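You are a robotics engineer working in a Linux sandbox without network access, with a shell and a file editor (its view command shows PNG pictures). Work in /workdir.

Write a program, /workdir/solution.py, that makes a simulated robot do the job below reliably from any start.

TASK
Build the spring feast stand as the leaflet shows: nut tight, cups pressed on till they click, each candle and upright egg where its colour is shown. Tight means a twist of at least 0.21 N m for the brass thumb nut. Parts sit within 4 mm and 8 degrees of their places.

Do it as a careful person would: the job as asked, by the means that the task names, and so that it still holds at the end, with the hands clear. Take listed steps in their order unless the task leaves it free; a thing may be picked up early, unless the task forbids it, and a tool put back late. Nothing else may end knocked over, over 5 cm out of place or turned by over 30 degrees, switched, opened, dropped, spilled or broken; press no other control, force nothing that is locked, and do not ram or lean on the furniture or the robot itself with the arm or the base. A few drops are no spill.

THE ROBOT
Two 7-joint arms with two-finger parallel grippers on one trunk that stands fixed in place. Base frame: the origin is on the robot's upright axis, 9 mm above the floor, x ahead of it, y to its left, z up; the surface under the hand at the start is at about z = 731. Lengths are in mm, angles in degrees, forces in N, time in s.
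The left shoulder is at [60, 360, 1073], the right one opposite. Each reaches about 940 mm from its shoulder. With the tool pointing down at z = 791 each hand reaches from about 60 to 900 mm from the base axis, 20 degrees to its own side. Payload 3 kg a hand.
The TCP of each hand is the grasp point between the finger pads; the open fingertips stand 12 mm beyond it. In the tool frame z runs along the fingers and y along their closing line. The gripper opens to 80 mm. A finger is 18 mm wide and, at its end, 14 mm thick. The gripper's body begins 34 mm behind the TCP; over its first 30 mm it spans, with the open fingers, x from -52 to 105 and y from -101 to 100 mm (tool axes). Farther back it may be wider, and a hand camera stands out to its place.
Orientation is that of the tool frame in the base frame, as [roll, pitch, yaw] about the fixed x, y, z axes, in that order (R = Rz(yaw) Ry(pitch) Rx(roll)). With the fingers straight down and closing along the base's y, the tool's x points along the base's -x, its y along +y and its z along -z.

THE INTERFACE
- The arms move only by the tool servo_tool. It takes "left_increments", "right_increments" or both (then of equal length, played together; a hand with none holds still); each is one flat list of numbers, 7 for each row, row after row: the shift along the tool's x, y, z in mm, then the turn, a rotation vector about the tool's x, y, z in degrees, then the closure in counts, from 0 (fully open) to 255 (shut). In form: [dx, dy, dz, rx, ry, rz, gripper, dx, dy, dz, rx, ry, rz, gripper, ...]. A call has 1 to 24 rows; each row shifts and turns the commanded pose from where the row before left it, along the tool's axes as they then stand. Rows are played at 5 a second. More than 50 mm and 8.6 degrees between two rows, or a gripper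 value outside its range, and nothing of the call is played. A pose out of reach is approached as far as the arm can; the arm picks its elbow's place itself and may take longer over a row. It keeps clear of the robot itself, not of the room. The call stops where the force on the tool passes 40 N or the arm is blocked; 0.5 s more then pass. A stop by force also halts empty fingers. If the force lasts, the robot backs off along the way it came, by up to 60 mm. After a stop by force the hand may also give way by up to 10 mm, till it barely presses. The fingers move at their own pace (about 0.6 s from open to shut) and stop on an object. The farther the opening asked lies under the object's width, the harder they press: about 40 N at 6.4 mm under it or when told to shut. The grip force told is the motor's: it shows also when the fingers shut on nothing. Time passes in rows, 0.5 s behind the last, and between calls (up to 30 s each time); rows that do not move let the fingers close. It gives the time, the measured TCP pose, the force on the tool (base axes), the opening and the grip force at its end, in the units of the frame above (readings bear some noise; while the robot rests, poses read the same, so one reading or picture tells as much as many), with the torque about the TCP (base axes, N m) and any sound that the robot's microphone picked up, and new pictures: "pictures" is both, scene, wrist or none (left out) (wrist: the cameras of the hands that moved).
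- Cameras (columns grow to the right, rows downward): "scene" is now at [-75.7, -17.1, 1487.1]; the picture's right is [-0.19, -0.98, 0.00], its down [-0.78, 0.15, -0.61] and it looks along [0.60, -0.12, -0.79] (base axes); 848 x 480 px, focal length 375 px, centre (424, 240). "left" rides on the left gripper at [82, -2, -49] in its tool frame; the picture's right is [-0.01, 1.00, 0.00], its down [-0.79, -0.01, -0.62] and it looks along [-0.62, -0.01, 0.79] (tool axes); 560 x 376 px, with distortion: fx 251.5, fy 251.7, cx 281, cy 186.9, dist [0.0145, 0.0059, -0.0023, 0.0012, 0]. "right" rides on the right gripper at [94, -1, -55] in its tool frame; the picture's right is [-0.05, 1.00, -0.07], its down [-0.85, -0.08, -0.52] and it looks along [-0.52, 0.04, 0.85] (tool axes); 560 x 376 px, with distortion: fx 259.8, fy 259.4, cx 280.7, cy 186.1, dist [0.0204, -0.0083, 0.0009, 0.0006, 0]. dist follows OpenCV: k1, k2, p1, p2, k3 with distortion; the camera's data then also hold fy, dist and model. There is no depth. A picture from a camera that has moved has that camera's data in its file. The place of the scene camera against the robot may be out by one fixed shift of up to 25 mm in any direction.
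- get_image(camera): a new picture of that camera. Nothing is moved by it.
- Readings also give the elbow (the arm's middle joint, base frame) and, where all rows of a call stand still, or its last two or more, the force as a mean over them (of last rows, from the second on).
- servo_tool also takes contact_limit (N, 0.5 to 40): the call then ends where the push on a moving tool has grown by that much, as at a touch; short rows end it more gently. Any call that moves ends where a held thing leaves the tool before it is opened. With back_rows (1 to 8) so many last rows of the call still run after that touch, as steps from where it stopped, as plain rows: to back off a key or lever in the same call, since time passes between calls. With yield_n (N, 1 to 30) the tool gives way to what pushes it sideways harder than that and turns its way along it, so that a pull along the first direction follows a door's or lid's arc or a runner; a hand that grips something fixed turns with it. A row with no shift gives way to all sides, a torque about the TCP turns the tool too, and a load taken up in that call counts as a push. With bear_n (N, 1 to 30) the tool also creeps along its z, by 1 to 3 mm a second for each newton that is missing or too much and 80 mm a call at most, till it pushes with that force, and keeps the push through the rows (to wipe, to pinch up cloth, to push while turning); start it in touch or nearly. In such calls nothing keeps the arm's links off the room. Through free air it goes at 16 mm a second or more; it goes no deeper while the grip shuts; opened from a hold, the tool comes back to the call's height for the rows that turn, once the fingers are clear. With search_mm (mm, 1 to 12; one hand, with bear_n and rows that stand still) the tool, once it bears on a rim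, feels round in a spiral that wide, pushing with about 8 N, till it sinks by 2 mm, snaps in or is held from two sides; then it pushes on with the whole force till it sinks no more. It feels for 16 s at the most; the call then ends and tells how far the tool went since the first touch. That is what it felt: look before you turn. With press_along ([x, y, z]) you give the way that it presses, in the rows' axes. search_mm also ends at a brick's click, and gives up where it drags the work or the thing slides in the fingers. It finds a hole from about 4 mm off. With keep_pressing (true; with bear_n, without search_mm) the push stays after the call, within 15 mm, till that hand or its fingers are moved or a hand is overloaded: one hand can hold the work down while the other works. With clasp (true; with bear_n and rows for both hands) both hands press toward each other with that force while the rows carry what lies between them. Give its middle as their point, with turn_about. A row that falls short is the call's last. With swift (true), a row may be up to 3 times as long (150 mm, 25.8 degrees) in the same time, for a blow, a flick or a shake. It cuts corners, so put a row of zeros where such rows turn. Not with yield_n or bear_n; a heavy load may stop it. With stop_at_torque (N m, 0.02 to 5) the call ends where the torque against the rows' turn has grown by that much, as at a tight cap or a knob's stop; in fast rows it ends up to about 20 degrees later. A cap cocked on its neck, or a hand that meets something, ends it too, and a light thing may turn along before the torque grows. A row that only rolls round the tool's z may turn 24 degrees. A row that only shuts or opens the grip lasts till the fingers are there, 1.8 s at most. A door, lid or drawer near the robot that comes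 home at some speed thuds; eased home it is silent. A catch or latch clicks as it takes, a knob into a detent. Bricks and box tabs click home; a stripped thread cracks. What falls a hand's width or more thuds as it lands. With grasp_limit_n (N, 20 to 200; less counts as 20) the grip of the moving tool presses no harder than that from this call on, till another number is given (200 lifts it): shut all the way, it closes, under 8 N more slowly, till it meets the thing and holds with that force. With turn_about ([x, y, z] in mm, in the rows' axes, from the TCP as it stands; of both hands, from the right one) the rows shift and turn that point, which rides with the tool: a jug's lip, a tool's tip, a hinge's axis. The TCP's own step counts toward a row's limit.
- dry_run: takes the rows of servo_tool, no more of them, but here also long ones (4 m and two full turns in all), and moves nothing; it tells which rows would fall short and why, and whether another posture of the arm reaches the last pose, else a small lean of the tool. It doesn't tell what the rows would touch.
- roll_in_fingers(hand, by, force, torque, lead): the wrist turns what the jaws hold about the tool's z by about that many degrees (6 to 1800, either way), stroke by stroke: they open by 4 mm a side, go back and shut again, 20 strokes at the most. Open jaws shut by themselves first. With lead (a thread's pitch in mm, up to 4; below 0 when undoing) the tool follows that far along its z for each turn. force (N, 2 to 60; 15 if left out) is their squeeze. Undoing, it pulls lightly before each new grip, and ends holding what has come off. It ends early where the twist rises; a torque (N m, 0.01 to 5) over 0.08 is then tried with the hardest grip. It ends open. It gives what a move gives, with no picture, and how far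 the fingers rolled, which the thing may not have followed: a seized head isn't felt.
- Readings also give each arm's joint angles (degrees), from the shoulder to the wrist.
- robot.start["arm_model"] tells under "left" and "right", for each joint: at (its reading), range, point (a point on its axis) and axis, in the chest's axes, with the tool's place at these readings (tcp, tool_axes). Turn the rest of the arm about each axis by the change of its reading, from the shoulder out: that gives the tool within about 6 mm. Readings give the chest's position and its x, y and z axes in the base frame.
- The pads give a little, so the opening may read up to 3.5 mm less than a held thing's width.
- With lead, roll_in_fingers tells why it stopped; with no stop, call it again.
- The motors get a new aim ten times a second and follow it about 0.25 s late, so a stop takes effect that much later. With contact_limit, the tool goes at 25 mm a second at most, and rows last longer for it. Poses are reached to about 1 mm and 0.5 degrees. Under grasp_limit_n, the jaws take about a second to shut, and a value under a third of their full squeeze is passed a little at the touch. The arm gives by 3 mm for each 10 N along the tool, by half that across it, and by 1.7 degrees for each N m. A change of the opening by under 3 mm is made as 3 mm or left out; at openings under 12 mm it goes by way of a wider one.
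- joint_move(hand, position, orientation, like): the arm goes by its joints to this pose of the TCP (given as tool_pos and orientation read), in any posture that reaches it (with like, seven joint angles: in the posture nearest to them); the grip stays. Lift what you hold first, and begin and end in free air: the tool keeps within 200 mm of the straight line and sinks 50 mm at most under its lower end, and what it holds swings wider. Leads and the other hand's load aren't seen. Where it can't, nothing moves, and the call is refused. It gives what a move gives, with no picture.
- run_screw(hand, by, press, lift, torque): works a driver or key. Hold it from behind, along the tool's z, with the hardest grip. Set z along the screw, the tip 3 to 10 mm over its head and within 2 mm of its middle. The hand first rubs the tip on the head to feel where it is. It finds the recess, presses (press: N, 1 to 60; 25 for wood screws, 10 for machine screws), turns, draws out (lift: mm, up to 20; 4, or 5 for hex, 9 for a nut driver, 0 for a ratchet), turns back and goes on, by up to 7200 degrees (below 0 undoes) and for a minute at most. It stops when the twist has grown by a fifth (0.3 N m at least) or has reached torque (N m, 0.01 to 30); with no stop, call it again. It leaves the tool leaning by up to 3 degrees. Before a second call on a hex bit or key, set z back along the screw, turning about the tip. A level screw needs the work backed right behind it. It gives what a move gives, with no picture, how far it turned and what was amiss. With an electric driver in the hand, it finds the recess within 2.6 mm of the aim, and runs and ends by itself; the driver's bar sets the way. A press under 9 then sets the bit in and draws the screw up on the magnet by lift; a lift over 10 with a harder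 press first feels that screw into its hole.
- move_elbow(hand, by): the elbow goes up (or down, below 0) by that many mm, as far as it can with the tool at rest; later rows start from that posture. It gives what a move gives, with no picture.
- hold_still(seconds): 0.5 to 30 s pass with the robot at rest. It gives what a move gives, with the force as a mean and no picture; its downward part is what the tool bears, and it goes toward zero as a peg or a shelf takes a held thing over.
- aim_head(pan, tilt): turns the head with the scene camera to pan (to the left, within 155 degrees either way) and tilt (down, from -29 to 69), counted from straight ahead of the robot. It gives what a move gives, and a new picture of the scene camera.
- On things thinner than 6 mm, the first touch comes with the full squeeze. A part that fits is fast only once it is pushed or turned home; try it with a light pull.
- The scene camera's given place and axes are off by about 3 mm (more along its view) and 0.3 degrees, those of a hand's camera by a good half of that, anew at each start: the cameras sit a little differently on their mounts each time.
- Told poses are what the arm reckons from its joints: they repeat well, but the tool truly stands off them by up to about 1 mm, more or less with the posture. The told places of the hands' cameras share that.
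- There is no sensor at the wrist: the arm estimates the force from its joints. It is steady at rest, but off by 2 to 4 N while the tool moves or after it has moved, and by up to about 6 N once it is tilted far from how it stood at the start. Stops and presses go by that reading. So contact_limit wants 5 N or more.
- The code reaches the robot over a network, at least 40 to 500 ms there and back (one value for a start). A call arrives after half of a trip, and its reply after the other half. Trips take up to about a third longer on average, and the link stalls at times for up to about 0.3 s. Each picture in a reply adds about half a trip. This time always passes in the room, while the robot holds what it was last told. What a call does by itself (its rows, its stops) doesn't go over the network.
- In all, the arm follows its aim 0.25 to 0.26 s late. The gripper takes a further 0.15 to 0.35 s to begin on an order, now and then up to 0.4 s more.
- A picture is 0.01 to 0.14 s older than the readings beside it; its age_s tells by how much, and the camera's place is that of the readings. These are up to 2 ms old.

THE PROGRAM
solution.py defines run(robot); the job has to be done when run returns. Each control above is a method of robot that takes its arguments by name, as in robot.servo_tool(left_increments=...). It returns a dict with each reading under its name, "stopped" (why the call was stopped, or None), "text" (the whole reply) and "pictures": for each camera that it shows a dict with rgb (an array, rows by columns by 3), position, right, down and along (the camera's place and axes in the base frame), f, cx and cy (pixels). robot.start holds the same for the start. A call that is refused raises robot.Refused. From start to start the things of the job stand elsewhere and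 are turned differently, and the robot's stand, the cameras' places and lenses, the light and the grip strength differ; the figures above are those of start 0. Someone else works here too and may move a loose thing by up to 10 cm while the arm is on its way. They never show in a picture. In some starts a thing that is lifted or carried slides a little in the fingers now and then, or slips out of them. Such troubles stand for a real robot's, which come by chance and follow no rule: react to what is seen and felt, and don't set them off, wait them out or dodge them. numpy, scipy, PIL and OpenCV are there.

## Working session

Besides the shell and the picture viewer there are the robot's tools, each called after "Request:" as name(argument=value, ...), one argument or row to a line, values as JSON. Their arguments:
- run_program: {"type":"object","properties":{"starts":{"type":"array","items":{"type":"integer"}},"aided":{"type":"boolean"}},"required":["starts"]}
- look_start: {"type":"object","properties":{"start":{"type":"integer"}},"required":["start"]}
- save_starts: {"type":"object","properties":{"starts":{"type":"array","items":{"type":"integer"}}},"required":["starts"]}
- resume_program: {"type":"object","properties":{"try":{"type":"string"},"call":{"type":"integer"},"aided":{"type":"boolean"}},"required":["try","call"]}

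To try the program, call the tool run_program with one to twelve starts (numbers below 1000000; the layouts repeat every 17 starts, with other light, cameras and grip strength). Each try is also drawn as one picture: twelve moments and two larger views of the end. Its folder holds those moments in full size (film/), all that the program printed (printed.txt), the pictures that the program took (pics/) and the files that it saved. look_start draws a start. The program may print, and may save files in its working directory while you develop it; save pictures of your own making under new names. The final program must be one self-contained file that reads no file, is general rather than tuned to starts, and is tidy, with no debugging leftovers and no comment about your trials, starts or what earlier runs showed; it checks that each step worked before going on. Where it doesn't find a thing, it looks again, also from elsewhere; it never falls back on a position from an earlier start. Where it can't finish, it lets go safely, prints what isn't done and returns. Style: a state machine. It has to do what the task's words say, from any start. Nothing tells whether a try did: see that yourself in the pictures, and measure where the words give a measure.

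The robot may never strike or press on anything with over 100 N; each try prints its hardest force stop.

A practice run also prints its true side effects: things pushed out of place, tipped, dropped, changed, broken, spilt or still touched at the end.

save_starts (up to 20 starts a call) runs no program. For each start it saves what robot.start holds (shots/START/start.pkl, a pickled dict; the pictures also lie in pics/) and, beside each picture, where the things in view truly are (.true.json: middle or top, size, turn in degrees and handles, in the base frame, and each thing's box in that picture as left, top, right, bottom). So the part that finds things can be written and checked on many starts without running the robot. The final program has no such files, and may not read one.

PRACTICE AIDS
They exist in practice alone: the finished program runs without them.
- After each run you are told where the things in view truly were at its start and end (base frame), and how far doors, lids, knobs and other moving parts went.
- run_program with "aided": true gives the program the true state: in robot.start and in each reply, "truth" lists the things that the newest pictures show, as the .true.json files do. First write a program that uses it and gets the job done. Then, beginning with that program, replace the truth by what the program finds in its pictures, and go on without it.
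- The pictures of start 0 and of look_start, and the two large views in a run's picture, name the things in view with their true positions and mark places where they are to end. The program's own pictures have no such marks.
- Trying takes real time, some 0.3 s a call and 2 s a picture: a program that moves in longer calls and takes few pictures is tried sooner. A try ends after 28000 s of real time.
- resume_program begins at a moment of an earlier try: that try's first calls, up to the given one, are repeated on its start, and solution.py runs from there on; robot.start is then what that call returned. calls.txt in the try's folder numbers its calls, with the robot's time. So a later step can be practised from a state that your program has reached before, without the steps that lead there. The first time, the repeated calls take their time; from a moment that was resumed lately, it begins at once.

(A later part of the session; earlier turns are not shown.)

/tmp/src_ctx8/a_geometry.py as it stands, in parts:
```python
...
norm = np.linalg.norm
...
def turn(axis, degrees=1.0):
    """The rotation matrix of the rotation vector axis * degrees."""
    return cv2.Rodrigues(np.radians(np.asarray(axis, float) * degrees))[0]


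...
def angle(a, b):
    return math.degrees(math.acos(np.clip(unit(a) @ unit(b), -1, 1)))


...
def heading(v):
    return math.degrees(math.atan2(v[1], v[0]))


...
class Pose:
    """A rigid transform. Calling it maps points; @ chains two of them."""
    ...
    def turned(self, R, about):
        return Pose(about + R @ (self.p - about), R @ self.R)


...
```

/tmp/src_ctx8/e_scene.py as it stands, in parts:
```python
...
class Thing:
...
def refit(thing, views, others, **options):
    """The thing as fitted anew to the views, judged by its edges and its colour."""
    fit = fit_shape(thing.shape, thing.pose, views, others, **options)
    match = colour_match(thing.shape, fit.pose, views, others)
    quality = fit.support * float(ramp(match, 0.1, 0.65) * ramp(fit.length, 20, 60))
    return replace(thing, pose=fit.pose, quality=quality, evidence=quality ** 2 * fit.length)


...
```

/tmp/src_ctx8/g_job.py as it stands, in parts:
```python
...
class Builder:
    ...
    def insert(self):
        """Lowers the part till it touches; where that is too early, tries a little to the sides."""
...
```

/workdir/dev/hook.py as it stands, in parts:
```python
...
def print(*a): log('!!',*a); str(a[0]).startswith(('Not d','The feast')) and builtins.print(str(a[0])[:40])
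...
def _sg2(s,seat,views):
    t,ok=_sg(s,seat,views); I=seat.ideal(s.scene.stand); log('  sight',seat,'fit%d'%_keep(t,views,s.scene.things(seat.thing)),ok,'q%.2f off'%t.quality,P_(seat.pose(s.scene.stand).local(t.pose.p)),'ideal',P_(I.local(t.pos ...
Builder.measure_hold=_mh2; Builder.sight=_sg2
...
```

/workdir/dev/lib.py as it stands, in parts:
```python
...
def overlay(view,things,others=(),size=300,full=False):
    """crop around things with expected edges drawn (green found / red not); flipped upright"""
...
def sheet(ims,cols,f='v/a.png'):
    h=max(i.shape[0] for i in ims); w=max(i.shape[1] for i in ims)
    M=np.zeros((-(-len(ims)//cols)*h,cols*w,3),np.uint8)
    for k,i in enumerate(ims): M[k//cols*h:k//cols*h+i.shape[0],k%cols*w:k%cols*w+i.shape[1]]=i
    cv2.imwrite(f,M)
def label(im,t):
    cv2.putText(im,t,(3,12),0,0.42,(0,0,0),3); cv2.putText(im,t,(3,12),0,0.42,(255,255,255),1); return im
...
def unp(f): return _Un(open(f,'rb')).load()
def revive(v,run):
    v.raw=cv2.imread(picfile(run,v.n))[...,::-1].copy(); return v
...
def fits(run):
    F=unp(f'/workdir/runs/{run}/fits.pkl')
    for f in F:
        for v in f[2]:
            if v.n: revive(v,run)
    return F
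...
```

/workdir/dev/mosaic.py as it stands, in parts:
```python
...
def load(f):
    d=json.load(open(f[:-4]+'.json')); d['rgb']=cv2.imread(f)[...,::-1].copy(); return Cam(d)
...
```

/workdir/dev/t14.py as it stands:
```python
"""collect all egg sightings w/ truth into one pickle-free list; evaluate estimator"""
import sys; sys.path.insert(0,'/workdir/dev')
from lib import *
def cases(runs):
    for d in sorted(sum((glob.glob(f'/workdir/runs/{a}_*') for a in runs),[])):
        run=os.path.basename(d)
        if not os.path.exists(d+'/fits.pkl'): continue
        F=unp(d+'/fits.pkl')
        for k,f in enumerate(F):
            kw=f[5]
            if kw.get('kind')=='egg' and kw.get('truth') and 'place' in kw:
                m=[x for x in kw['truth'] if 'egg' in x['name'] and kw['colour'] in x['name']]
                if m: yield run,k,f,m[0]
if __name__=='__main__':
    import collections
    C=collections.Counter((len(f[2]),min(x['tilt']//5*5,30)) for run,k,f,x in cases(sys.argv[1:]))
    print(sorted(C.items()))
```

```bash
cd /workdir && cat > dev/t15.py <<'E'
import sys; sys.path.insert(0,'/workdir/dev')
from lib import *
from t14 import cases
import multiprocessing as mp
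def one(run):
    out=[]
    for run,k,f,x in cases1(run):
        shape,pose,views,others,_,kw,fit=f
        for v in views: revive(v,run)
        place=kw['place']; thing=Thing('egg',kw['colour'],shape,kw['released'])
        t0=time.process_time()
        pivot=place(19*Z)
        starts=[place]+[place.turned(turn(turn(Z,yaw)[:,0],tilt),pivot) for tilt in (25,55) for yaw in range(0,360,45)]
        slack=(0.3,0.3,0.1,5,5,5) if len(views)==1 else (2,2,2,10,10,10)
        R=[refit(replace(thing,pose=p),views,others,slack=slack,frame=Pose(pivot)) for p in starts]
        out.append(dict(run=run,k=k,n=len(views),colour=kw['colour'],true=x['tilt'],old=(pose.tilt,fit.support),R=[(r.pose.tilt,heading(r.pose.R[:,2]),r.quality,r.evidence,norm(r.pose(19*Z)-pivot)) for r in R],t=time.process_time()-t0,arms=len(others)))
        for v in views:
            for a in ('raw','rgb','hsv'): v.__dict__.pop(a,None)
            v.maps={}
    return out
def cases1(run):
    F=unp(f'/workdir/runs/{run}/fits.pkl')
    for k,f in enumerate(F):
        kw=f[5]
        if kw.get('kind')=='egg' and kw.get('truth') and 'place' in kw:
            m=[x for x in kw['truth'] if 'egg' in x['name'] and kw['colour'] in x['name']]
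            if m: yield run,k,f,m[0]
if __name__=='__main__':
    runs=[os.path.basename(d) for a in sys.argv[1:] for d in sorted(glob.glob(f'/workdir/runs/{a}_*')) if os.path.exists(d+'/fits.pkl')]
    with mp.Pool(2) as p: O=sum(p.map(one,runs,1),[])
    pickle.dump(O,open('/tmp/eggs.pkl','wb'))
E
time OMP_NUM_THREADS=1 OPENBLAS_NUM_THREADS=1 timeout 570 python3 dev/t15.py 028 030 032 035
cat > dev/t16.py <<'E'
import pickle,numpy as np
O=pickle.load(open('/tmp/eggs.pkl','rb'))
print(len(O),'cpu',np.mean([o['t'] for o in O]))
for n in (1,2,4):
    print('views',n)
    E=[]
    for o in O:
        if o['n']!=n: continue
        R=o['R']; b=max(R,key=lambda r:r[2]); u=R[0]; e=max(R,key=lambda r:r[3])
        if o['true']>=5 or abs(b[0]-o['true'])>5: print(' ',o['run'].replace('_start','s'),o['k'],o['colour'][:3],'true',o['true'],'| old %.0f q%.2f | up %.0f q%.2f | best %.0f q%.2f off %.1f| ev %.0f'%(*o['old'],u[0],u[2],b[0],b[2],b[4],e[0]))
        E.append((abs(b[0]-o['true']),b[2]))
    E=np.array(E); print('  err pct',np.percentile(E[:,0],[50,90,99]).round(1),'q pct',np.percentile(E[:,1],[1,10,50,90]).round(2))
E
python3 dev/t16.py
```

```text
313 cpu 0.5808080410638978
views 1
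  028s33 8 red true 66 | old 4 q0.47 | up 5 q0.45 | best 9 q0.46 off 0.4| ev 66
  028s34 6 red true 0 | old 6 q0.59 | up 6 q0.55 | best 11 q0.60 off 0.7| ev 11
  028s34 129 yel true 0 | old 5 q0.73 | up 3 q0.54 | best 12 q0.80 off 0.6| ev 12
  030s37 10 blu true 0 | old 4 q0.75 | up 3 q0.67 | best 6 q0.75 off 0.6| ev 6
  030s38 7 red true 52 | old 53 q0.73 | up 12 q0.46 | best 14 q0.48 off 0.2| ev 44
  030s38 142 gre true 10 | old 10 q0.42 | up 12 q0.43 | best 15 q0.49 off 0.4| ev 15
  030s38 148 gre true 25 | old 27 q0.79 | up 26 q0.46 | best 28 q0.61 off 0.6| ev 28
  030s38 152 gre true 25 | old 25 q0.89 | up 26 q0.88 | best 27 q0.89 off 0.2| ev 26
  030s38 156 gre true 25 | old 23 q0.84 | up 27 q0.88 | best 28 q0.88 off 0.3| ev 27
  030s38 160 gre true 25 | old 24 q0.91 | up 3 q0.35 | best 28 q0.85 off 0.2| ev 28
  030s38 164 gre true 25 | old 25 q0.90 | up 3 q0.39 | best 29 q0.81 off 0.3| ev 29
  030s38 168 gre true 25 | old 25 q0.87 | up 8 q0.30 | best 28 q0.88 off 0.5| ev 28
  030s38 172 gre true 25 | old 25 q0.90 | up 3 q0.33 | best 29 q0.80 off 0.2| ev 29
  030s52 14 gre true 6 | old 4 q0.81 | up 3 q0.74 | best 4 q0.75 off 0.4| ev 4
  030s56 12 red true 1 | old 4 q0.67 | up 12 q0.57 | best 14 q0.57 off 0.4| ev 14
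  032s50 11 red true 53 | old 6 q0.46 | up 9 q0.45 | best 55 q0.56 off 0.1| ev 55
  032s50 115 red true 53 | old 1 q0.21 | up 6 q0.31 | best 27 q0.57 off 0.0| ev 27
  032s51 6 red true 1 | old 15 q0.71 | up 9 q0.48 | best 6 q0.60 off 0.8| ev 6
  032s51 12 red true 10 | old 10 q0.81 | up 10 q0.80 | best 10 q0.80 off 0.3| ev 10
  035s54 14 red true 1 | old 4 q0.72 | up 5 q0.62 | best 25 q0.69 off 0.8| ev 25
  035s54 23 gre true 5 | old 1 q0.68 | up 3 q0.49 | best 3 q0.49 off 0.3| ev 5
  035s54 28 yel true 3 | old 11 q0.42 | up 12 q0.44 | best 12 q0.44 off 0.4| ev 12
  035s54 35 yel true 29 | old 8 q0.19 | up 18 q0.30 | best 32 q0.55 off 0.5| ev 32
  035s77 14 gre true 2 | old 7 q0.76 | up 7 q0.77 | best 8 q0.78 off 0.2| ev 8
  035s77 20 gre true 10 | old 8 q0.72 | up 8 q0.74 | best 8 q0.74 off 0.5| ev 8
  err pct [ 1.3  3.9 28.9] q pct [0.   0.49 0.7  0.82]
views 2
  028s34 127 gre true 0 | old 5 q0.65 | up 5 q0.63 | best 15 q0.75 off 2.2| ev 15
  028s42 116 blu true 0 | old 9 q0.81 | up 9 q0.80 | best 9 q0.81 off 2.1| ev 9
  030s37 117 blu true 0 | old 5 q0.77 | up 5 q0.77 | best 5 q0.77 off 1.8| ev 5
  030s37 121 gre true 1 | old 9 q0.81 | up 8 q0.79 | best 13 q0.80 off 2.7| ev 8
  030s37 125 gre true 1 | old 4 q0.78 | up 4 q0.75 | best 7 q0.76 off 1.0| ev 4
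  030s38 9 red true 52 | old 52 q0.73 | up 13 q0.36 | best 52 q0.73 off 4.6| ev 52
  030s38 144 gre true 10 | old 9 q0.65 | up 9 q0.63 | best 7 q0.70 off 2.4| ev 7
  030s38 150 gre true 25 | old 22 q0.69 | up 15 q0.36 | best 23 q0.70 off 2.3| ev 23
  030s38 154 gre true 25 | old 22 q0.80 | up 9 q0.37 | best 22 q0.82 off 2.2| ev 22
  030s38 158 gre true 25 | old 23 q0.73 | up 4 q0.37 | best 24 q0.72 off 2.1| ev 24
  030s38 162 gre true 25 | old 25 q0.83 | up 9 q0.37 | best 25 q0.85 off 2.5| ev 25
  030s38 166 gre true 25 | old 25 q0.86 | up 5 q0.36 | best 25 q0.87 off 2.5| ev 25
  030s38 170 gre true 25 | old 25 q0.79 | up 6 q0.28 | best 25 q0.79 off 1.8| ev 25
  030s38 174 gre true 25 | old 24 q0.84 | up 5 q0.33 | best 24 q0.85 off 2.2| ev 24
  030s40 113 yel true 0 | old 3 q0.57 | up 3 q0.54 | best 13 q0.64 off 1.8| ev 32
  030s41 128 yel true 0 | old 4 q0.73 | up 5 q0.71 | best 8 q0.75 off 1.7| ev 8
  032s50 117 red true 53 | old 8 q0.33 | up 7 q0.35 | best 54 q0.87 off 1.2| ev 54
  032s51 8 red true 1 | old 10 q0.66 | up 10 q0.68 | best 10 q0.68 off 1.4| ev 10
  032s51 14 red true 10 | old 2 q0.63 | up 3 q0.67 | best 6 q0.71 off 1.7| ev 6
  032s51 67 red true 0 | old 12 q0.68 | up 11 q0.68 | best 18 q0.68 off 3.7| ev 11
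  032s51 77 yel true 0 | old 6 q0.66 | up 6 q0.65 | best 7 q0.65 off 1.3| ev 7
  035s54 30 yel true 3 | old 19 q0.73 | up 11 q0.64 | best 15 q0.74 off 2.7| ev 15
  035s54 37 yel true 29 | old 31 q0.59 | up 32 q0.52 | best 25 q0.65 off 1.7| ev 25
  035s77 16 gre true 2 | old 8 q0.70 | up 8 q0.70 | best 8 q0.70 off 1.7| ev 8
  035s77 22 gre true 10 | old 4 q0.68 | up 3 q0.66 | best 8 q0.78 off 1.4| ev 8
  err pct [ 3.4 12.1 17.3] q pct [0.46 0.65 0.75 0.85]
views 4
  028s34 115 red true 1 | old 2 q0.89 | up 1 q0.90 | best 10 q0.92 off 2.2| ev 10
  028s34 116 blu true 0 | old 7 q0.92 | up 6 q0.91 | best 6 q0.91 off 1.7| ev 9
  028s34 117 gre true 0 | old 8 q0.91 | up 8 q0.90 | best 8 q0.90 off 0.5| ev 8
  028s34 118 yel true 0 | old 8 q0.74 | up 6 q0.77 | best 6 q0.77 off 1.2| ev 11
  028s42 104 red true 1 | old 7 q0.61 | up 6 q0.63 | best 21 q0.63 off 2.0| ev 67
  028s42 105 yel true 1 | old 6 q0.70 | up 4 q0.67 | best 9 q0.71 off 2.9| ev 9
  028s48 103 gre true 1 | old 5 q0.82 | up 5 q0.82 | best 7 q0.83 off 1.8| ev 7
  030s37 105 red true 1 | old 7 q0.86 | up 7 q0.86 | best 8 q0.87 off 2.1| ev 5
  030s37 106 blu true 0 | old 10 q0.91 | up 11 q0.91 | best 10 q0.92 off 2.0| ev 9
  030s37 107 gre true 1 | old 10 q0.83 | up 9 q0.81 | best 13 q0.83 off 3.5| ev 13
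  030s37 108 yel true 0 | old 4 q0.76 | up 2 q0.74 | best 7 q0.75 off 1.4| ev 7
  030s38 124 red true 1 | old 9 q0.81 | up 8 q0.80 | best 10 q0.81 off 3.0| ev 37
  030s38 125 blu true 2 | old 6 q0.84 | up 5 q0.82 | best 8 q0.85 off 1.1| ev 8
  030s38 126 gre true 3 | old 9 q0.79 | up 9 q0.80 | best 11 q0.82 off 3.4| ev 11
  030s38 127 yel true 0 | old 5 q0.59 | up 5 q0.58 | best 7 q0.60 off 2.4| ev 7
  030s41 108 red true 0 | old 11 q0.79 | up 6 q0.77 | best 16 q0.80 off 4.3| ev 3
  030s41 111 yel true 0 | old 10 q0.64 | up 10 q0.65 | best 10 q0.67 off 1.7| ev 12
  030s44 110 blu true 0 | old 7 q0.61 | up 6 q0.61 | best 7 q0.62 off 2.5| ev 13
  030s44 111 gre true 0 | old 10 q0.76 | up 9 q0.77 | best 9 q0.77 off 2.7| ev 8
  030s44 112 yel true 0 | old 10 q0.63 | up 4 q0.60 | best 13 q0.67 off 2.9| ev 13
  030s53 102 red true 1 | old 19 q0.72 | up 13 q0.70 | best 11 q0.75 off 3.9| ev 11
  030s53 105 yel true 1 | old 4 q0.78 | up 2 q0.79 | best 7 q0.79 off 3.4| ev 7
  032s47 102 blu true 1 | old 10 q0.80 | up 10 q0.80 | best 11 q0.81 off 2.7| ev 11
  032s47 103 gre true 0 | old 13 q0.72 | up 11 q0.72 | best 16 q0.76 off 2.9| ev 3
  032s47 104 yel true 0 | old 15 q0.63 | up 13 q0.61 | best 6 q0.65 off 1.0| ev 17
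  032s49 107 yel true 0 | old 6 q0.67 | up 5 q0.65 | best 16 q0.72 off 1.8| ev 10
  032s50 105 red true 53 | old 27 q0.58 | up 8 q0.32 | best 54 q0.68 off 3.1| ev 54
  032s50 106 blu true 0 | old 3 q0.79 | up 3 q0.79 | best 6 q0.83 off 1.1| ev 6
  032s51 124 blu true 0 | old 12 q0.78 | up 11 q0.78 | best 11 q0.78 off 2.4| ev 11
  032s51 125 gre true 0 | old 5 q0.92 | up 5 q0.91 | best 5 q0.92 off 1.3| ev 5
  032s51 126 yel true 0 | old 10 q0.88 | up 9 q0.87 | best 12 q0.89 off 1.9| ev 12
  032s59 102 yel true 0 | old 1 q0.75 | up 1 q0.74 | best 6 q0.74 off 0.7| ev 6
  032s62 104 blu true 0 | old 11 q0.89 | up 10 q0.86 | best 12 q0.90 off 2.8| ev 12
  032s62 106 yel true 1 | old 6 q0.88 | up 6 q0.89 | best 6 q0.89 off 2.1| ev 6
  032s65 105 yel true 0 | old 1 q0.77 | up 2 q0.77 | best 7 q0.79 off 2.8| ev 7
  032s65 106 gre true 0 | old 10 q0.82 | up 9 q0.81 | best 12 q0.81 off 2.2| ev 9
  032s65 107 blu true 0 | old 15 q0.92 | up 8 q0.91 | best 16 q0.92 off 3.2| ev 16
  035s54 172 red true 25 | old 16 q0.80 | up 8 q0.67 | best 32 q0.82 off 2.1| ev 32
  035s54 175 yel true 4 | old 10 q0.60 | up 9 q0.60 | best 22 q0.70 off 2.1| ev 35
  035s55 99 red true 3 | old 14 q0.67 | up 8 q0.59 | best 10 q0.74 off 3.1| ev 70
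  035s55 102 yel true 1 | old 10 q0.62 | up 10 q0.63 | best 11 q0.65 off 4.3| ev 10
  035s57 100 red true 0 | old 8 q0.80 | up 6 q0.75 | best 6 q0.75 off 2.0| ev 36
  035s57 101 blu true 0 | old 8 q0.94 | up 7 q0.95 | best 7 q0.95 off 1.6| ev 5
  035s57 102 gre true 0 | old 5 q0.86 | up 5 q0.87 | best 10 q0.88 off 1.7| ev 10
  035s58 103 red true 0 | old 10 q0.82 | up 8 q0.80 | best 15 q0.82 off 1.8| ev 15
  035s58 104 blu true 0 | old 15 q0.79 | up 15 q0.76 | best 14 q0.77 off 3.4| ev 15
  035s58 106 yel true 0 | old 6 q0.71 | up 6 q0.70 | best 12 q0.76 off 3.1| ev 6
  035s61 105 blu true 0 | old 10 q0.76 | up 9 q0.76 | best 11 q0.77 off 2.8| ev 10
  035s61 107 yel true 1 | old 9 q0.69 | up 9 q0.66 | best 11 q0.69 off 1.5| ev 11
  035s63 112 yel true 0 | old 2 q0.62 | up 2 q0.62 | best 8 q0.68 off 1.9| ev 8
  035s69 109 red true 0 | old 4 q0.88 | up 4 q0.89 | best 10 q0.90 off 2.1| ev 4
  035s69 111 gre true 1 | old 7 q0.90 | up 7 q0.90 | best 7 q0.90 off 1.2| ev 10
  035s70 103 red true 1 | old 8 q0.71 | up 8 q0.74 | best 11 q0.75 off 2.7| ev 11
  035s70 104 blu true 1 | old 10 q0.84 | up 10 q0.82 | best 11 q0.83 off 2.3| ev 11
  035s70 106 yel true 0 | old 8 q0.67 | up 8 q0.66 | best 13 q0.67 off 1.7| ev 8
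  035s77 123 red true 0 | old 2 q0.90 | up 2 q0.90 | best 16 q0.92 off 1.3| ev 11
  035s77 125 gre true 0 | old 12 q0.71 | up 14 q0.67 | best 14 q0.75 off 2.5| ev 14
  035s90 103 red true 0 | old 5 q0.62 | up 4 q0.61 | best 12 q0.70 off 1.5| ev 12
  035s90 105 gre true 3 | old 8 q0.89 | up 8 q0.87 | best 10 q0.90 off 2.2| ev 10
  err pct [ 6.  13.4 18.5] q pct [0.54 0.67 0.81 0.91]
real	1m36.596s
user	3m7.418s
sys	0m0.563s
```

```bash
cd /workdir && cat > dev/t13.py <<'E'
import sys; sys.path.insert(0,'/workdir/dev')
from lib import *
ims=[]
for a in sys.argv[2:]:
    run,ks=a.split(':'); run=run.replace('s','_start')
    F=unp(f'/workdir/runs/{run}/fits.pkl')
    for k in map(int,ks.split(',')):
        f=F[k]
        for v in f[2]:
            revive(v,run)
            ims.append(label(overlay(v,[(f[0],f[1])],f[3],size=int(sys.argv[1])),f'{run[-2:]} fit{k} #{v.n} el{90-angle(v.pose.p-f[1].p,Z):.0f} d{norm(v.pose.p-f[1].p):.0f} t{f[1].tilt:.0f}'))
sheet(ims,1200//int(sys.argv[1]))
E
python3 dev/t13.py 300 028s34:6 030s56:12 032s51:6,8 035s54:14,30 035s77:14,16 028s33:8
```

```text
(no output)
```

View /workdir/v/a.png

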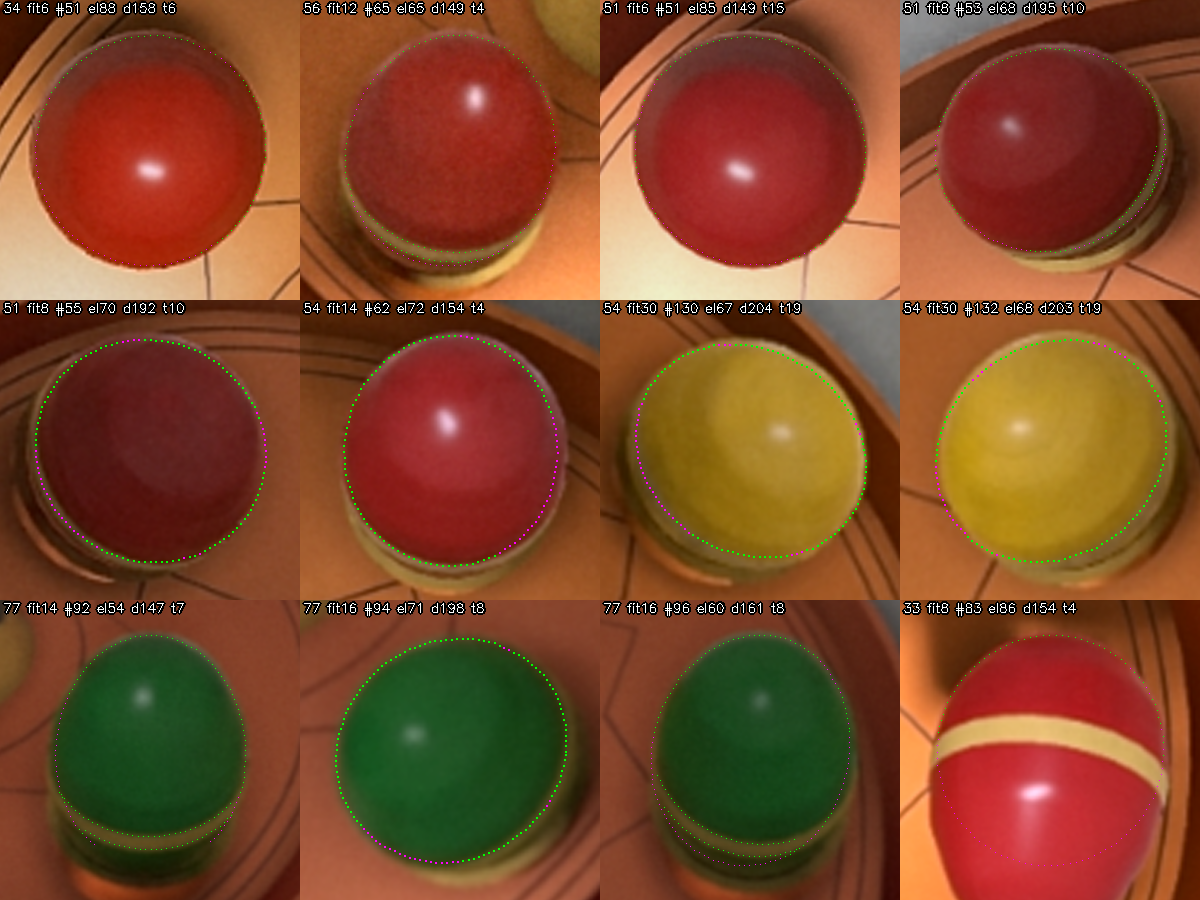

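```bash
cd /workdir && cat src/f_plan.py
```

```text
# ---------------------------------------------------------------- planning

# Boxes in the tool's frame, each by two opposite corners: palm, body, both cameras, bracket and wrist.
HAND_BODY = [[(-22, -103, -60), (22, 103, -33)], [(-33, -104, -108), (33, 104, -52)],
             [(-55, -19, -90), (-30, 19, -45)], [(62, -30, -100), (114, 30, -40)],
             [(30, -27, -115), (90, 27, -60)], [(-92, -65, -290), (55, 65, -115)]]
FINGER = [[(-9, 0, -7), (9, 14.5, 12)], [(-10.5, 5, -17), (10.5, 21, -7)], [(-10.5, 8, -34), (10.5, 27, -17)]]
CORNERS = vec(*itertools.product((-1, 1), repeat=3))
CARRY_HEIGHT = 112.0  # over the table: clear of any loose part, wherever it stands
WALL_GAP = 20.0  # walls may stand this close beyond the table's sides and back
LINK_RADIUS = 65.0


def hand_boxes(opening, load=np.zeros((0, 3))):
    """The middles and half sizes of boxes round the hand and these points of its load."""
    fingers = [(vec(*box) + opening / 2 * Y) * (1, side, 1) for box in FINGER for side in (-1, 1)]
    _, cell = np.unique(load // 35, axis=0, return_inverse=True)
    chunks = [load[cell.ravel() == k] for k in np.unique(cell)]
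    boxes = vec(*HAND_BODY, *fingers, *((chunk.min(0), chunk.max(0)) for chunk in chunks))
    return boxes.mean(1), np.abs(boxes[:, 1] - boxes[:, 0]) / 2


def box_distance(points, boxes):
    """The distance of each point to the nearest box; below 0 inside."""
    points, middles, halves = (np.ascontiguousarray(array.T, np.float32) for array in (points, *boxes))
    beyond = np.abs(points[:, None] - middles[..., None]) - halves[..., None]
    return (np.sqrt(np.sum(np.maximum(beyond, 0) ** 2, 0)) + np.minimum(beyond.max(0), 0)).min(0).astype(float)


def box_corners(boxes):
    return (boxes[0][:, None] + boxes[1][:, None] * CORNERS).reshape(-1, 3)


@lru_cache(maxsize=None)
def hand_shape(opening):
    return Shape([Solid(box, "finger") for box in box_corners(hand_boxes(opening)).reshape(-1, 8, 3)], spacing=9.0)


@lru_cache(maxsize=None)
def hand_edges(opening):
    """Points along the edges of the hand's boxes, box by box."""
    lines = [np.roll((along, *across), k) for along in np.linspace(-1, 1, 15) for across in CORNERS[:4, 1:] for k in range(3)]
    middles, halves = hand_boxes(opening)
    return middles[:, None] + halves[:, None] * vec(*lines)


def hands_gap(relative, openings):
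    """How near two hands come, where the second has this pose in the first one's frame. Between fingers it counts fourfold."""
    gap, body = math.inf, len(HAND_BODY)
    for pose, (own, other) in ((relative, openings), (relative.inverse, openings[::-1])):
        points, (middles, halves) = pose(hand_edges(round(other))), hand_boxes(own)
        gap = min(gap, box_distance(points.reshape(-1, 3), (middles[:body], halves[:body])).min(),
                  4 * box_distance(points[body:].reshape(-1, 3), (middles[body:], halves[body:])).min())
    return gap


def unlike(a, b):
    """How much two poses differ, with 2 mm counted as a degree."""
    return norm(turn_vector(a.R.T @ b.R)) + norm(a.p - b.p) / 2


def spin_of(R):
    """How far a tool is turned about the vertical, from DOWN."""
    upright = turn(swing(R[:, 2], -Z)) @ R
    return wrap(heading(upright[:, 1]) - 90)


def glide(a, b, long_way, bow):
    """Rows from a to b that turn about the vertical, on a line bowed forward by that much."""
    spins = spin_of(a.R), spin_of(b.R)
    by = wrap(spins[1] - spins[0])
    by -= long_way * math.copysign(360, by)
    lean = turn_vector((turn(Z, by) @ a.R).T @ b.R)
    n = math.ceil(max((norm(b.p - a.p) + np.pi * bow) / ROW_SHIFT, (abs(by) + norm(lean)) / ROW_TURN, 1))
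    return [Pose(a.p + (b.p - a.p) * t + bow * math.sin(np.pi * t) * X, turn(Z, by * t) @ a.R @ turn(lean, t))
            for t in np.arange(1, n + 1) / n]


@dataclass
class Pinch:
    """A place to take a part by. The frame's y is the closing line, and its z points to the hand."""
    frame: Pose
    width: float
    backs: tuple  # how far the TCP may stay behind the frame's origin
    cost: float = 0.0
    makeshift: bool = False  # only good for moving the part to a better spot


PINCHES = {
    "egg": [Pinch(Pose(EGG_WAIST * Z), 2 * EGG_RADIUS, (4,)),
            Pinch(Pose(EGG_HEIGHT / 2 * Z, turn(X, 90)), EGG_HEIGHT, (4,), 20, True)],
    "hub": [Pinch(Pose(13 * Z), 2 * HUB_HALF, (4, 7)),
            *(Pinch(Pose(vec(0, -17, 10), turn(X, 90) @ turn(Z, flip)), HUB_HEIGHT, (4,), 10, True) for flip in (0, 180)),
            Pinch(Pose(7 * Z, turn(X, 180)), 2 * HUB_HALF, (4,), 10, True)],
    "arm": [*(Pinch(level(vec(6, 0, 5.5), flip), ARM_THICKNESS, (8.3, 10.5)) for flip in (180, 0)),
            *(Pinch(level(vec(ARM_REACH, 0, 10.7), spin), 17.4, (7.5,), 30, True) for spin in range(0, 360, 45)),
            *(Pinch(Pose(at, turn(X, side) @ turn(Z, flip)), width, backs, 5, True) for side in (90, -90) for flip in (0, 180)
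              for at, width, backs in ((vec(ARM_REACH + 2, 0, 7.4), 21.8, (6, 8.5)), (vec(45, 0, -8), 9, (8, 10))))],
    "dish": [Pinch(Pose(vec(0, side * 43.6, 22.5), turn(X, -side * 12.5)), 4, (7,)) for side in (1, -1)],
    "nut": [Pinch(Pose(8.5 * Z), 2 * NUT_RADIUS, (6, 9)), Pinch(Pose(8.5 * Z, turn(X, 180)), 2 * NUT_RADIUS, (8.5,), 0, True)],
    "cup": [Pinch(Pose(21 * Z), 2 * CUP_RADIUS, (4, 7)), Pinch(Pose(10.7 * Z, turn(X, 180)), 37.1, (4, 7), 5, True)],
    "pot": [Pinch(Pose(62 * Z), 2 * POT_RADIUS, (4,)), Pinch(Pose(68 * Z), 2 * POT_RADIUS, (4,), 8),
            Pinch(Pose(27 * Z), 55.0, (7,), 10, True), Pinch(Pose(11 * Z), 54.5, (7,), 20, True)],
    "candle": [Pinch(Pose(64 * Z), 2 * CANDLE_RADIUS, (4, 7)), Pinch(Pose(35 * Z), 2 * CANDLE_RADIUS, (5, 8), 5, True)],
}
SYMMETRY = {"hub": 90, "arm": 360}  # the other parts are round
LEANS = (0, 12, 24, 35, 43, 50)
WIDE_SPARE, NARROW_SPARE = 18.0, 10.0  # by how much the open fingers are wider than the part


def same_poses(kind, pose):
    """The poses in which the part looks as it does in this one."""
    first = heading(pose.R[2]) if kind not in SYMMETRY else 0
    return [pose @ level(ORIGIN, first + spin) for spin in range(0, 360, SYMMETRY.get(kind, 10))]


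@dataclass
class Grasp:
    cost: float
    tool: Pose  # in the part's frame
    width: float
    hover: float = 40.0  # how far back the fingers are clear of the part


@lru_cache(maxsize=None)
def grasps(kind, shape, scale, makeshift):
    """The grasps of a part, cheapest first. A part that is screwed or pressed on has to be held straight for it."""
    slants = {by: by for by in (LEANS[:1] if kind in ("nut", "cup") else LEANS)}
    if makeshift:
        slants = {by: abs(wrap(by, 90)) for by in range(0, 50 if kind in SYMMETRY else 155, 15)}
    found = []
    for pinch in PINCHES[kind]:
        for (rank, back), lean in itertools.product(enumerate(pinch.backs), {side * by for by in slants for side in (1, -1)}):
            tool = Pose(scale * pinch.frame.p, pinch.frame.R @ turn(Y, lean) @ DOWN) @ Pose(-back * Z)
            held, slant, width = tool.local(shape.cloud), slants[abs(lean)], scale * pinch.width
            if (makeshift or not pinch.makeshift) and box_distance(held, hand_boxes(width + 3)).min() > 0.3:
                found.append(Grasp(pinch.cost + 0.7 * slant + 6 * bool(slant) + 8 * rank, tool, width, 28 - held[:, 2].min()))
    return sorted(found, key=lambda grasp: grasp.cost)


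@dataclass
class Place:
    """Where a part may be put: in a seat of the stand, or else on the table."""
    pose: Pose
    seat: object = None
    cost: float = 0.0


class Route(list):
    """Rows for the tool, with a cost for how awkward they are for the arm."""
    cost = 0.0


@dataclass
class Option:
    """A pose of the tool in which it takes a part, or lets go of it at a place."""
    cost: float
    tool: Pose
    width: float
    spare: float
    place: Place = None
    rows: Route = None  # lead the hand from where it is to hover before the pose
    stroke: np.ndarray = None  # the way that the tool goes on from there, if it pushes the part


class Planner:
    """Finds poses and paths for one hand that keep clear of the scene as it is now."""

    CELL = 40.0

    def __init__(self, scene, hand, ignore=(), variety=0, bumps=(), other_at=None):
        """bumps are poses on the way to which the tool met something; other_at is where the other hand is going to be."""
        self.scene, self.hand, self.things, self.bumps = scene, hand, scene.things(*ignore), bumps
        if hand.other not in ignore:
            other, tool = hand.other, other_at or hand.other.pose
            self.things += [(hand_shape(round(other.width)), tool), *([(other.load.shape, tool @ other.hold)] if other.load else [])]
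        self.variety, self.random = variety, np.random.default_rng(variety)
        self.margin = -1.5 if hand.load else 0.5  # a part in the hand has to go on as it was planned
        feet = [thing.pose(thing.shape.vertices)[:, 2].min() for thing in ignore if isinstance(thing, Thing)]
        self.floor = np.clip(min(feet, default=scene.z), scene.z - 4, scene.z)  # the table's height, by the part to be taken
        clouds = [pose(shape.cloud) for shape, pose in self.things] + [scene.fittings]
        self.points = np.vstack(clouds)
        self.owner = np.repeat(np.arange(len(clouds)), [len(cloud) for cloud in clouds])
        cells, index = np.unique(np.round(self.points / self.CELL), axis=0, return_inverse=True)
        self.cells, self.cell_of = cells * self.CELL, index.ravel()
        self.boxes = hand_boxes(hand.width, hand.hold(hand.load.shape.cloud)) if hand.load else hand_boxes(hand.width)

    def jitter(self):
        """A random cost, so that a step that failed is next tried in another way."""
        return 8 * np.clip(self.variety - 1, 0, 3) * self.random.random()

    def gaps(self, tool, boxes, reach):
        """The distances from the boxes to each thing, to the fittings, and to the table or a wall."""
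        near = (box_distance(tool.local(self.cells), boxes) < reach + 0.87 * self.CELL)[self.cell_of]
        gaps = np.full(len(self.things) + 2, float(reach))
        np.minimum.at(gaps, self.owner[near], box_distance(tool.local(self.points[near]), boxes))
        corners = tool(box_corners(boxes))
        gaps[-1] = min(corners[:, 2].min() - self.floor, self.scene.room(corners, 1000).min() + WALL_GAP)
        return gaps

    def crowding(self, tool, boxes):
        """A cost that grows as things come near the hand; infinite where it would touch."""
        *things, fittings, room = self.gaps(tool, boxes, 12)
        bumps = sum(unlike(tool, bump) < 15 for bump in self.bumps)
        if min(*things, room) < self.margin or bumps > 1 or fittings < -4 - self.variety:
            return math.inf
        return 40 * np.sum(ramp(vec(*things), 12, 0) ** 2) + 30 * ramp(fittings, 2, -3) + 45 * bumps

    def strain(self, tool):
        """A cost for a wrist that is turned far, or lies very near to the shoulder or far from it."""
        way = tool(-210 * Z) - self.hand.linkage.points[0]
        return (abs(wrap(spin_of(tool.R) - 0.6 * heading(way))) / 20
                + 30 * ramp(norm(way), 330, 230) + 30 * ramp(norm(way), 720, 820))

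    def eased(self, tool):
        """The pose, leant so that the wrist keeps its distance from the shoulder."""
        way = tool(-210 * Z) - self.hand.linkage.points[0]
        return tool.turned(turn(unit(np.cross(Z, way)), 40 * ramp(norm(way), 325, 190)), tool.p)

    def elbow_room(self, joints):
        balls = self.hand.linkage.forearm(joints)
        return min(norm(balls[:, None] - self.cells, axis=2).min() - 10, balls[:, 2].min() - self.scene.z,
                   self.scene.room(balls, 1000).min() + WALL_GAP / 2)

    def follow(self, rows, onward=()):
        """The rows as a route; None where the arm can't go along them and onward, or would hit something."""
        postures = [self.hand.joints]
        least = min(LINK_RADIUS, self.elbow_room(postures[0]) - 3)
        for pose in [*rows, *onward][::-2][::-1]:
            postures.append(self.hand.linkage.solve(postures[-1], pose))
            if postures[-1] is None or self.elbow_room(postures[-1]) < least:
                return None
        route, angles = Route(rows), np.abs(postures)
        route.cost = (40 * ramp(angles[:, 2].max() - max(angles[0, 2], 35), 0, 60) + 15 * ramp(angles[1:, 3].max(), 157, 170)
                      + 30 * ramp(np.abs(np.diff(postures, axis=0)).max(), 28, 60)
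                      + 30 * ramp(min(joints[5] for joints in postures[1:]), 18, 0))
        return route

    def line(self, goal, then=()):
        """The straight route to the goal, or None."""
        rows = between(self.hand.aim, goal, 15, ROW_TURN)
        free = all(self.gaps(pose, self.boxes, 6).min() > 4 for pose in rows)
        return self.follow(rows, through([goal, *then], ROW_SHIFT, ROW_TURN)) if free else None

    def route(self, goal, then=(), boxes=None):
        """The route up, over everything and down to the goal, from where the arm can go on to the further poses; or None."""
        start, boxes, routes = self.hand.aim, boxes or self.boxes, []
        onward = through([goal, *then], ROW_SHIFT, ROW_TURN)
        corners = box_corners(boxes)
        for bow, long_way in ((0, False), (130, False), (0, True), (130, True)):
            if routes and (long_way or routes[-1].cost < 10):
                break
            across = [start, *glide(start, goal, long_way, bow)]
            lowest = max(self.scene.z + CARRY_HEIGHT - (corners @ pose.R[2]).min() for pose in across)
            for height in lowest + np.arange(0, 280, 25):
                raised = [self.eased(pose.shifted(max(height - pose.p[2], 0) * Z)) for pose in across]
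                if all(self.gaps(pose, boxes, 24).min() >= 24 for pose in raised):
                    break
            up, down = (between(a, b, 30, ROW_TURN) for a, b in ((start, raised[0]), (raised[-1], goal)))
            route = self.follow(up + through(raised, ROW_SHIFT, ROW_TURN) + down, onward)
            if route and all(self.gaps(pose, boxes, 3).min() > self.margin + 1.5 for pose in route[len(up):]):
                route.cost += bow / 30
                routes.append(route)
        return min(routes, key=lambda route: route.cost, default=None)

    def viewpoint(self, points, screens, earlier, R=None, distance=150):
        """Rows to a pose that shows the points past the screens, from another side than the earlier views."""
        hand, middle, options = self.hand, points.mean(0), []
        turns = [turn(Z, spin) @ turn(Y, lean) @ DOWN for spin in range(-120, 121, 30) for lean in (0, 25, -20)]
        for tool_R in turns if R is None else [R, *turns]:
            effort = norm(turn_vector(tool_R.T @ (hand.pose.R if R is None else R))) / (25 if R is None else 4)
            for offset in itertools.product((-45, 0, 45), (-55, 0, 55), (60, 85, 110, 140, 180, 230, 290)):
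                tool = Pose(middle - tool_R @ offset, tool_R)
                sight = middle - tool(hand.mount.p)
                apart = min((angle(sight, middle - view.pose.p) for view in earlier), default=90)
                glare = ramp(angle(sight, -Z), 25, 10)
                options.append((effort + self.strain(tool) + abs(norm(sight) - distance) / 6 + max(35 - apart, 0)
                                + 10 * glare + max(angle(sight, -Z) - 45, 0) / 3 + 2 * (offset[1] == 0)
                                + norm(tool.p - hand.pose.p) / 150 + self.jitter(), tool))
        best, corners = (math.inf, None), box_corners(self.boxes)
        for cost, tool in sorted(options, key=lambda option: option[0]):
            if cost >= best[0] - 3:
                break
            if tool(corners)[:, 2].min() > self.scene.z + CARRY_HEIGHT and self.gaps(tool, self.boxes, 16).min() >= 16:
                cost += 60 * (1 - hand.view(hand.lens, tool).sees(points, screens).mean())
                rows = cost < best[0] - 3 and self.route(tool)
                if rows and cost + rows.cost < best[0]:
                    best = cost + rows.cost, rows
        return best[1]

    def best_option(self, places, grasp, spares, limit=math.inf):
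        """The best of the places at which the hand can get to a part in this grasp, or None."""
        options = []
        for spare in spares:
            boxes = hand_boxes(grasp.width + spare)
            for place in places:
                tool = place.pose @ grasp.tool
                if tool.R[2, 2] < -0.3 and abs(tool.R[2, 1]) < 0.52:
                    cost = place.cost + self.strain(tool) + 30 * abs(tool.R[2, 1]) + spares[0] - spare + self.jitter()
                    if cost < limit:
                        options.append(Option(cost + self.crowding(tool, boxes), tool, grasp.width, spare, place))
        best, tried = None, []
        for option in sorted(options, key=lambda option: option.cost):
            tool = option.tool
            if option.cost + 3 * bool(best) >= limit:
                break
            if all(unlike(tool, other) > 25 for other in tried) and sum(norm(tool.p - other.p) < 65 for other in tried) < 7:
                tried.append(tool)
                if self.hand.load:  # it is lowered straight down
                    rows = self.route(tool.shifted(grasp.hover * Z), [tool, tool @ Pose(-40 * Z)])
                else:
                    boxes = hand_boxes(grasp.width + option.spare)
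                    rows = self.route(tool @ Pose(-grasp.hover * Z), [tool, tool.shifted(50 * Z)], boxes)
                if rows and option.cost + rows.cost < limit:
                    limit = option.cost + rows.cost
                    best = replace(option, cost=limit, rows=rows)
        return best

    def best_take(self, thing, sequel, makeshift):
        """The best way to take the thing, or None. sequel(grasp, limit) tells how it could go on from a grasp."""
        best, limit = None, math.inf
        sources = [Place(pose) for pose in same_poses(thing.kind, thing.pose)]
        for grasp in grasps(thing.kind, thing.shape, self.scene.scale, makeshift):
            if grasp.cost + 8 > limit:
                break
            take = self.best_option(sources, grasp, (WIDE_SPARE, NARROW_SPARE), limit - grasp.cost)
            then = take and sequel(grasp, 2 * (limit - grasp.cost - take.cost))
            if then:
                limit = grasp.cost + take.cost + then.cost / 2
                best = replace(take, cost=limit)
        return best

    def transfer(self, thing, places, makeshift=False):
        """The best way to take the thing so that it can go to one of the places, or None."""
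        return self.best_take(thing, lambda grasp, limit: self.best_option(places, grasp, (NARROW_SPARE,), limit), makeshift)

    def seating_grasps(self, thing, places):
        """All the grasps in which this hand could bring the thing to one of the places, cheapest first."""
        found = []
        for grasp in grasps(thing.kind, thing.shape, self.scene.scale, False):
            put = grasp.cost < 35 and self.best_option(places, grasp, (NARROW_SPARE,))
            for spin in range(0, 360, SYMMETRY.get(thing.kind, 30)) if put else ():
                found.append(replace(grasp, cost=grasp.cost + put.cost, tool=level(ORIGIN, spin) @ grasp.tool))
        return sorted(found, key=lambda grasp: grasp.cost)

    def second_grasp(self, first, candidates, limit=math.inf):
        """The best of the grasps for the other hand while this one holds the part in the first, or None."""
        best = None
        for grasp in candidates:
            if grasp.cost >= limit:
                break
            relative, openings = first.tool.inverse @ grasp.tool, (first.width + NARROW_SPARE, grasp.width + NARROW_SPARE)
            gap = hands_gap(relative, (first.width, grasp.width))
            cost = grasp.cost + 200 * ramp(gap, 30, 5) ** 2 + self.jitter()
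            if gap > 5 and cost < limit and all(hands_gap(pose, openings) > 5 for back in (0, 20, 45)
                                                for pose in (relative @ Pose(-back * Z), relative.shifted(back * Z))):
                best, limit = replace(grasp, cost=cost), cost
        return best

    def relay(self, thing, seating_grasps):
        """The best way to take the thing so that the other hand can take it over, or None."""
        return self.best_take(thing, lambda grasp, limit: self.second_grasp(grasp, seating_grasps, limit), makeshift=True)

    def meeting(self, taker, grasp):
        """Rows that hold the load out to where the taker's hand can get to it in this grasp, or None."""
        hand, scene, options = self.hand, self.scene, []
        relative = hand.hold @ grasp.tool
        apart = unit(relative.R[:, 2] - Z) * hand.side
        ahead = unit(np.cross(relative.R[:, 2] + Z + 0.01 * X, apart))
        even = vec(ahead, apart, np.cross(ahead, apart))  # both wrists to their own sides, equally high
        for *spot, yaw, tip, roll in itertools.product((340, 420, 500, 580), (-240, -120, 0, 120, 240), (170, 240, 310, 380),
                                                       (0, 25, -25), (0, 25, -25), (0, 20, -20)):
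            tool = Pose(spot + scene.z * Z, turn(Z, yaw) @ turn(X, roll) @ turn(Y, tip) @ even)
            over_stand = ramp(norm(flat(tool.p - scene.stand.pose.p)), 220, 140)
            options.append((self.strain(tool) + taker.strain(tool @ relative) + spot[2] / 12 + 20 * over_stand
                            + 20 * ramp(scene.room(tool.p), 160, 60) + (abs(yaw) + abs(tip) + abs(roll)) / 8 + self.jitter(), tool))
        for _, tool in sorted(options, key=lambda option: option[0])[:600]:
            goal = tool @ relative
            hover = goal @ Pose(-(grasp.hover + 30) * Z)
            if all(planner.gaps(pose, planner.boxes, 35).min() >= 35 for planner, pose in ((self, tool), (taker, goal), (taker, hover))):
                rows = self.route(tool, [tool @ Pose(-100 * Z)])
                leeway = [goal @ Pose(R=turn(Z, by)) for by in (10, -10)]
                if rows and taker.route(hover, leeway) and Planner(scene, hand.other, other_at=tool).route(hover, leeway):
                    return rows
        return None

    def shoves(self, thing):
        """The free ways along which the thing could be shoved, first those after which it is the easiest to take."""
        cloud, outward = thing.pose(thing.shape.cloud), flat(thing.centre - self.hand.linkage.points[0])
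        low, tall = (cKDTree(self.points[self.points[:, 2] > cloud[:, 2].min() + over]) for over in (3, 22))
        least = min(low.query(cloud)[0].min(), 4) - 1.5
        takes = [(pose @ grasp.tool, hand_boxes(grasp.width + NARROW_SPARE)) for pose in same_poses(thing.kind, thing.pose)
                 for grasp in grasps(thing.kind, thing.shape, self.scene.scale, True)]
        takes = [(tool, boxes) for tool, boxes in takes if tool.R[2, 2] < -0.75 and abs(tool.R[2, 1]) < 0.4]
        takes = [takes[k] for k in self.random.permutation(len(takes))[:60]]

        def cost(way):
            return (norm(way) / 8 - min(tall.query(cloud + way)[0].min(), 50) + max(abs(norm(outward + way) - 520), 150) / 2
                    + min([120, *(self.crowding(tool.shifted(way), boxes) for tool, boxes in takes)]) + self.jitter())

        ways = [length * turn(Z, yaw)[:, 0] for yaw in range(0, 360, 10) for length in (25, 38, 55, 80)]
        return sorted((way for way in ways if self.scene.room(thing.centre + way) > 70
                       and all(low.query(cloud + part * way)[0].min() > least for part in np.linspace(0.1, 1, 8))), key=cost)

    def push(self, thing):
        """A stroke of the shut fingers that shoves the thing to where it has more room, or None."""
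        cloud, boxes = thing.pose(thing.shape.cloud), hand_boxes(0)
        body, fingers = zip(*(np.split(half, [len(HAND_BODY)]) for half in boxes))
        foot, height = cloud[:, 2].min(), np.ptp(cloud[:, 2])
        leans = [ORIGIN] + [side * by * axis for by in (9, 18, 34) for side in (1, -1) for axis in (X, Y)]
        for way in self.shoves(thing)[:30]:
            places = []
            for spin, lean, share in itertools.product(range(0, 360, 30), leans, (0.3, 0.55, 0.8)):
                R = turn(Z, heading(way) + spin) @ turn(lean) @ DOWN
                tool = Pose(flat(thing.centre - 6 * R[:, 2]) + (foot + max(share * height, 2) - (box_corners(fingers) @ R[2]).min()) * Z, R)
                while thing.shape.contains(thing.pose.local(tool.p)) or box_distance(tool.local(cloud), fingers).min() < 3:
                    tool = tool.shifted(-3 * unit(way))
                if box_distance(tool.local(cloud), body).min() > 8:
                    places.append(Place(tool, cost=(norm(lean) + abs(wrap(spin, 90))) / 2 + 40 * share
                                        + sum(self.crowding(tool.shifted(part * way), boxes) for part in (0.5, 1))))
            option = self.best_option(places, Grasp(0.0, Pose(), 0.0, height + 15), (0.0,))
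            if option:
                return replace(option, stroke=way)
        return None

    def free_places(self, thing, rests):
        """Places on the bare table, in easy reach, where the thing rests in one of these ways."""
        scene, shoulder = self.scene, self.hand.linkage.points[0]
        spots = scene.table(np.mgrid[-200:400:20.0, -500:501:20.0, 0:1].reshape(3, -1).T)
        fitting, low = self.owner == len(self.things), self.points[:, 2] < scene.z + 280
        gaps = [cKDTree(self.points[mask, :2]).query(spots[:, :2])[0] for mask in (low & ~fitting, fitting)]
        room = np.min([gaps[0], 2 * gaps[1], scene.room(spots)], axis=0)
        across = np.maximum(self.hand.side * (scene.stand.pose.p - spots)[:, 1], 0)
        costs = np.maximum(150 - room, 0) + np.abs(norm(flat(spots - shoulder), axis=1) - 520) / 5 + across / 2
        places = []
        for rank in range(3):
            spot = spots[costs.argmin()]
            costs[norm(spots - spot, axis=1) < 90] = math.inf
            for k in rests:
                for yaw in range(-180, 180, 30) if k or thing.kind in SYMMETRY else [0]:
                    pose = resting(thing.shape, turn(Z, yaw) @ turn(RESTS[thing.kind][k][0]), spot)
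                    places += [Place(same, cost=20 * rank + 200 * bool(k)) for same in same_poses(thing.kind, pose)]
        return places
```

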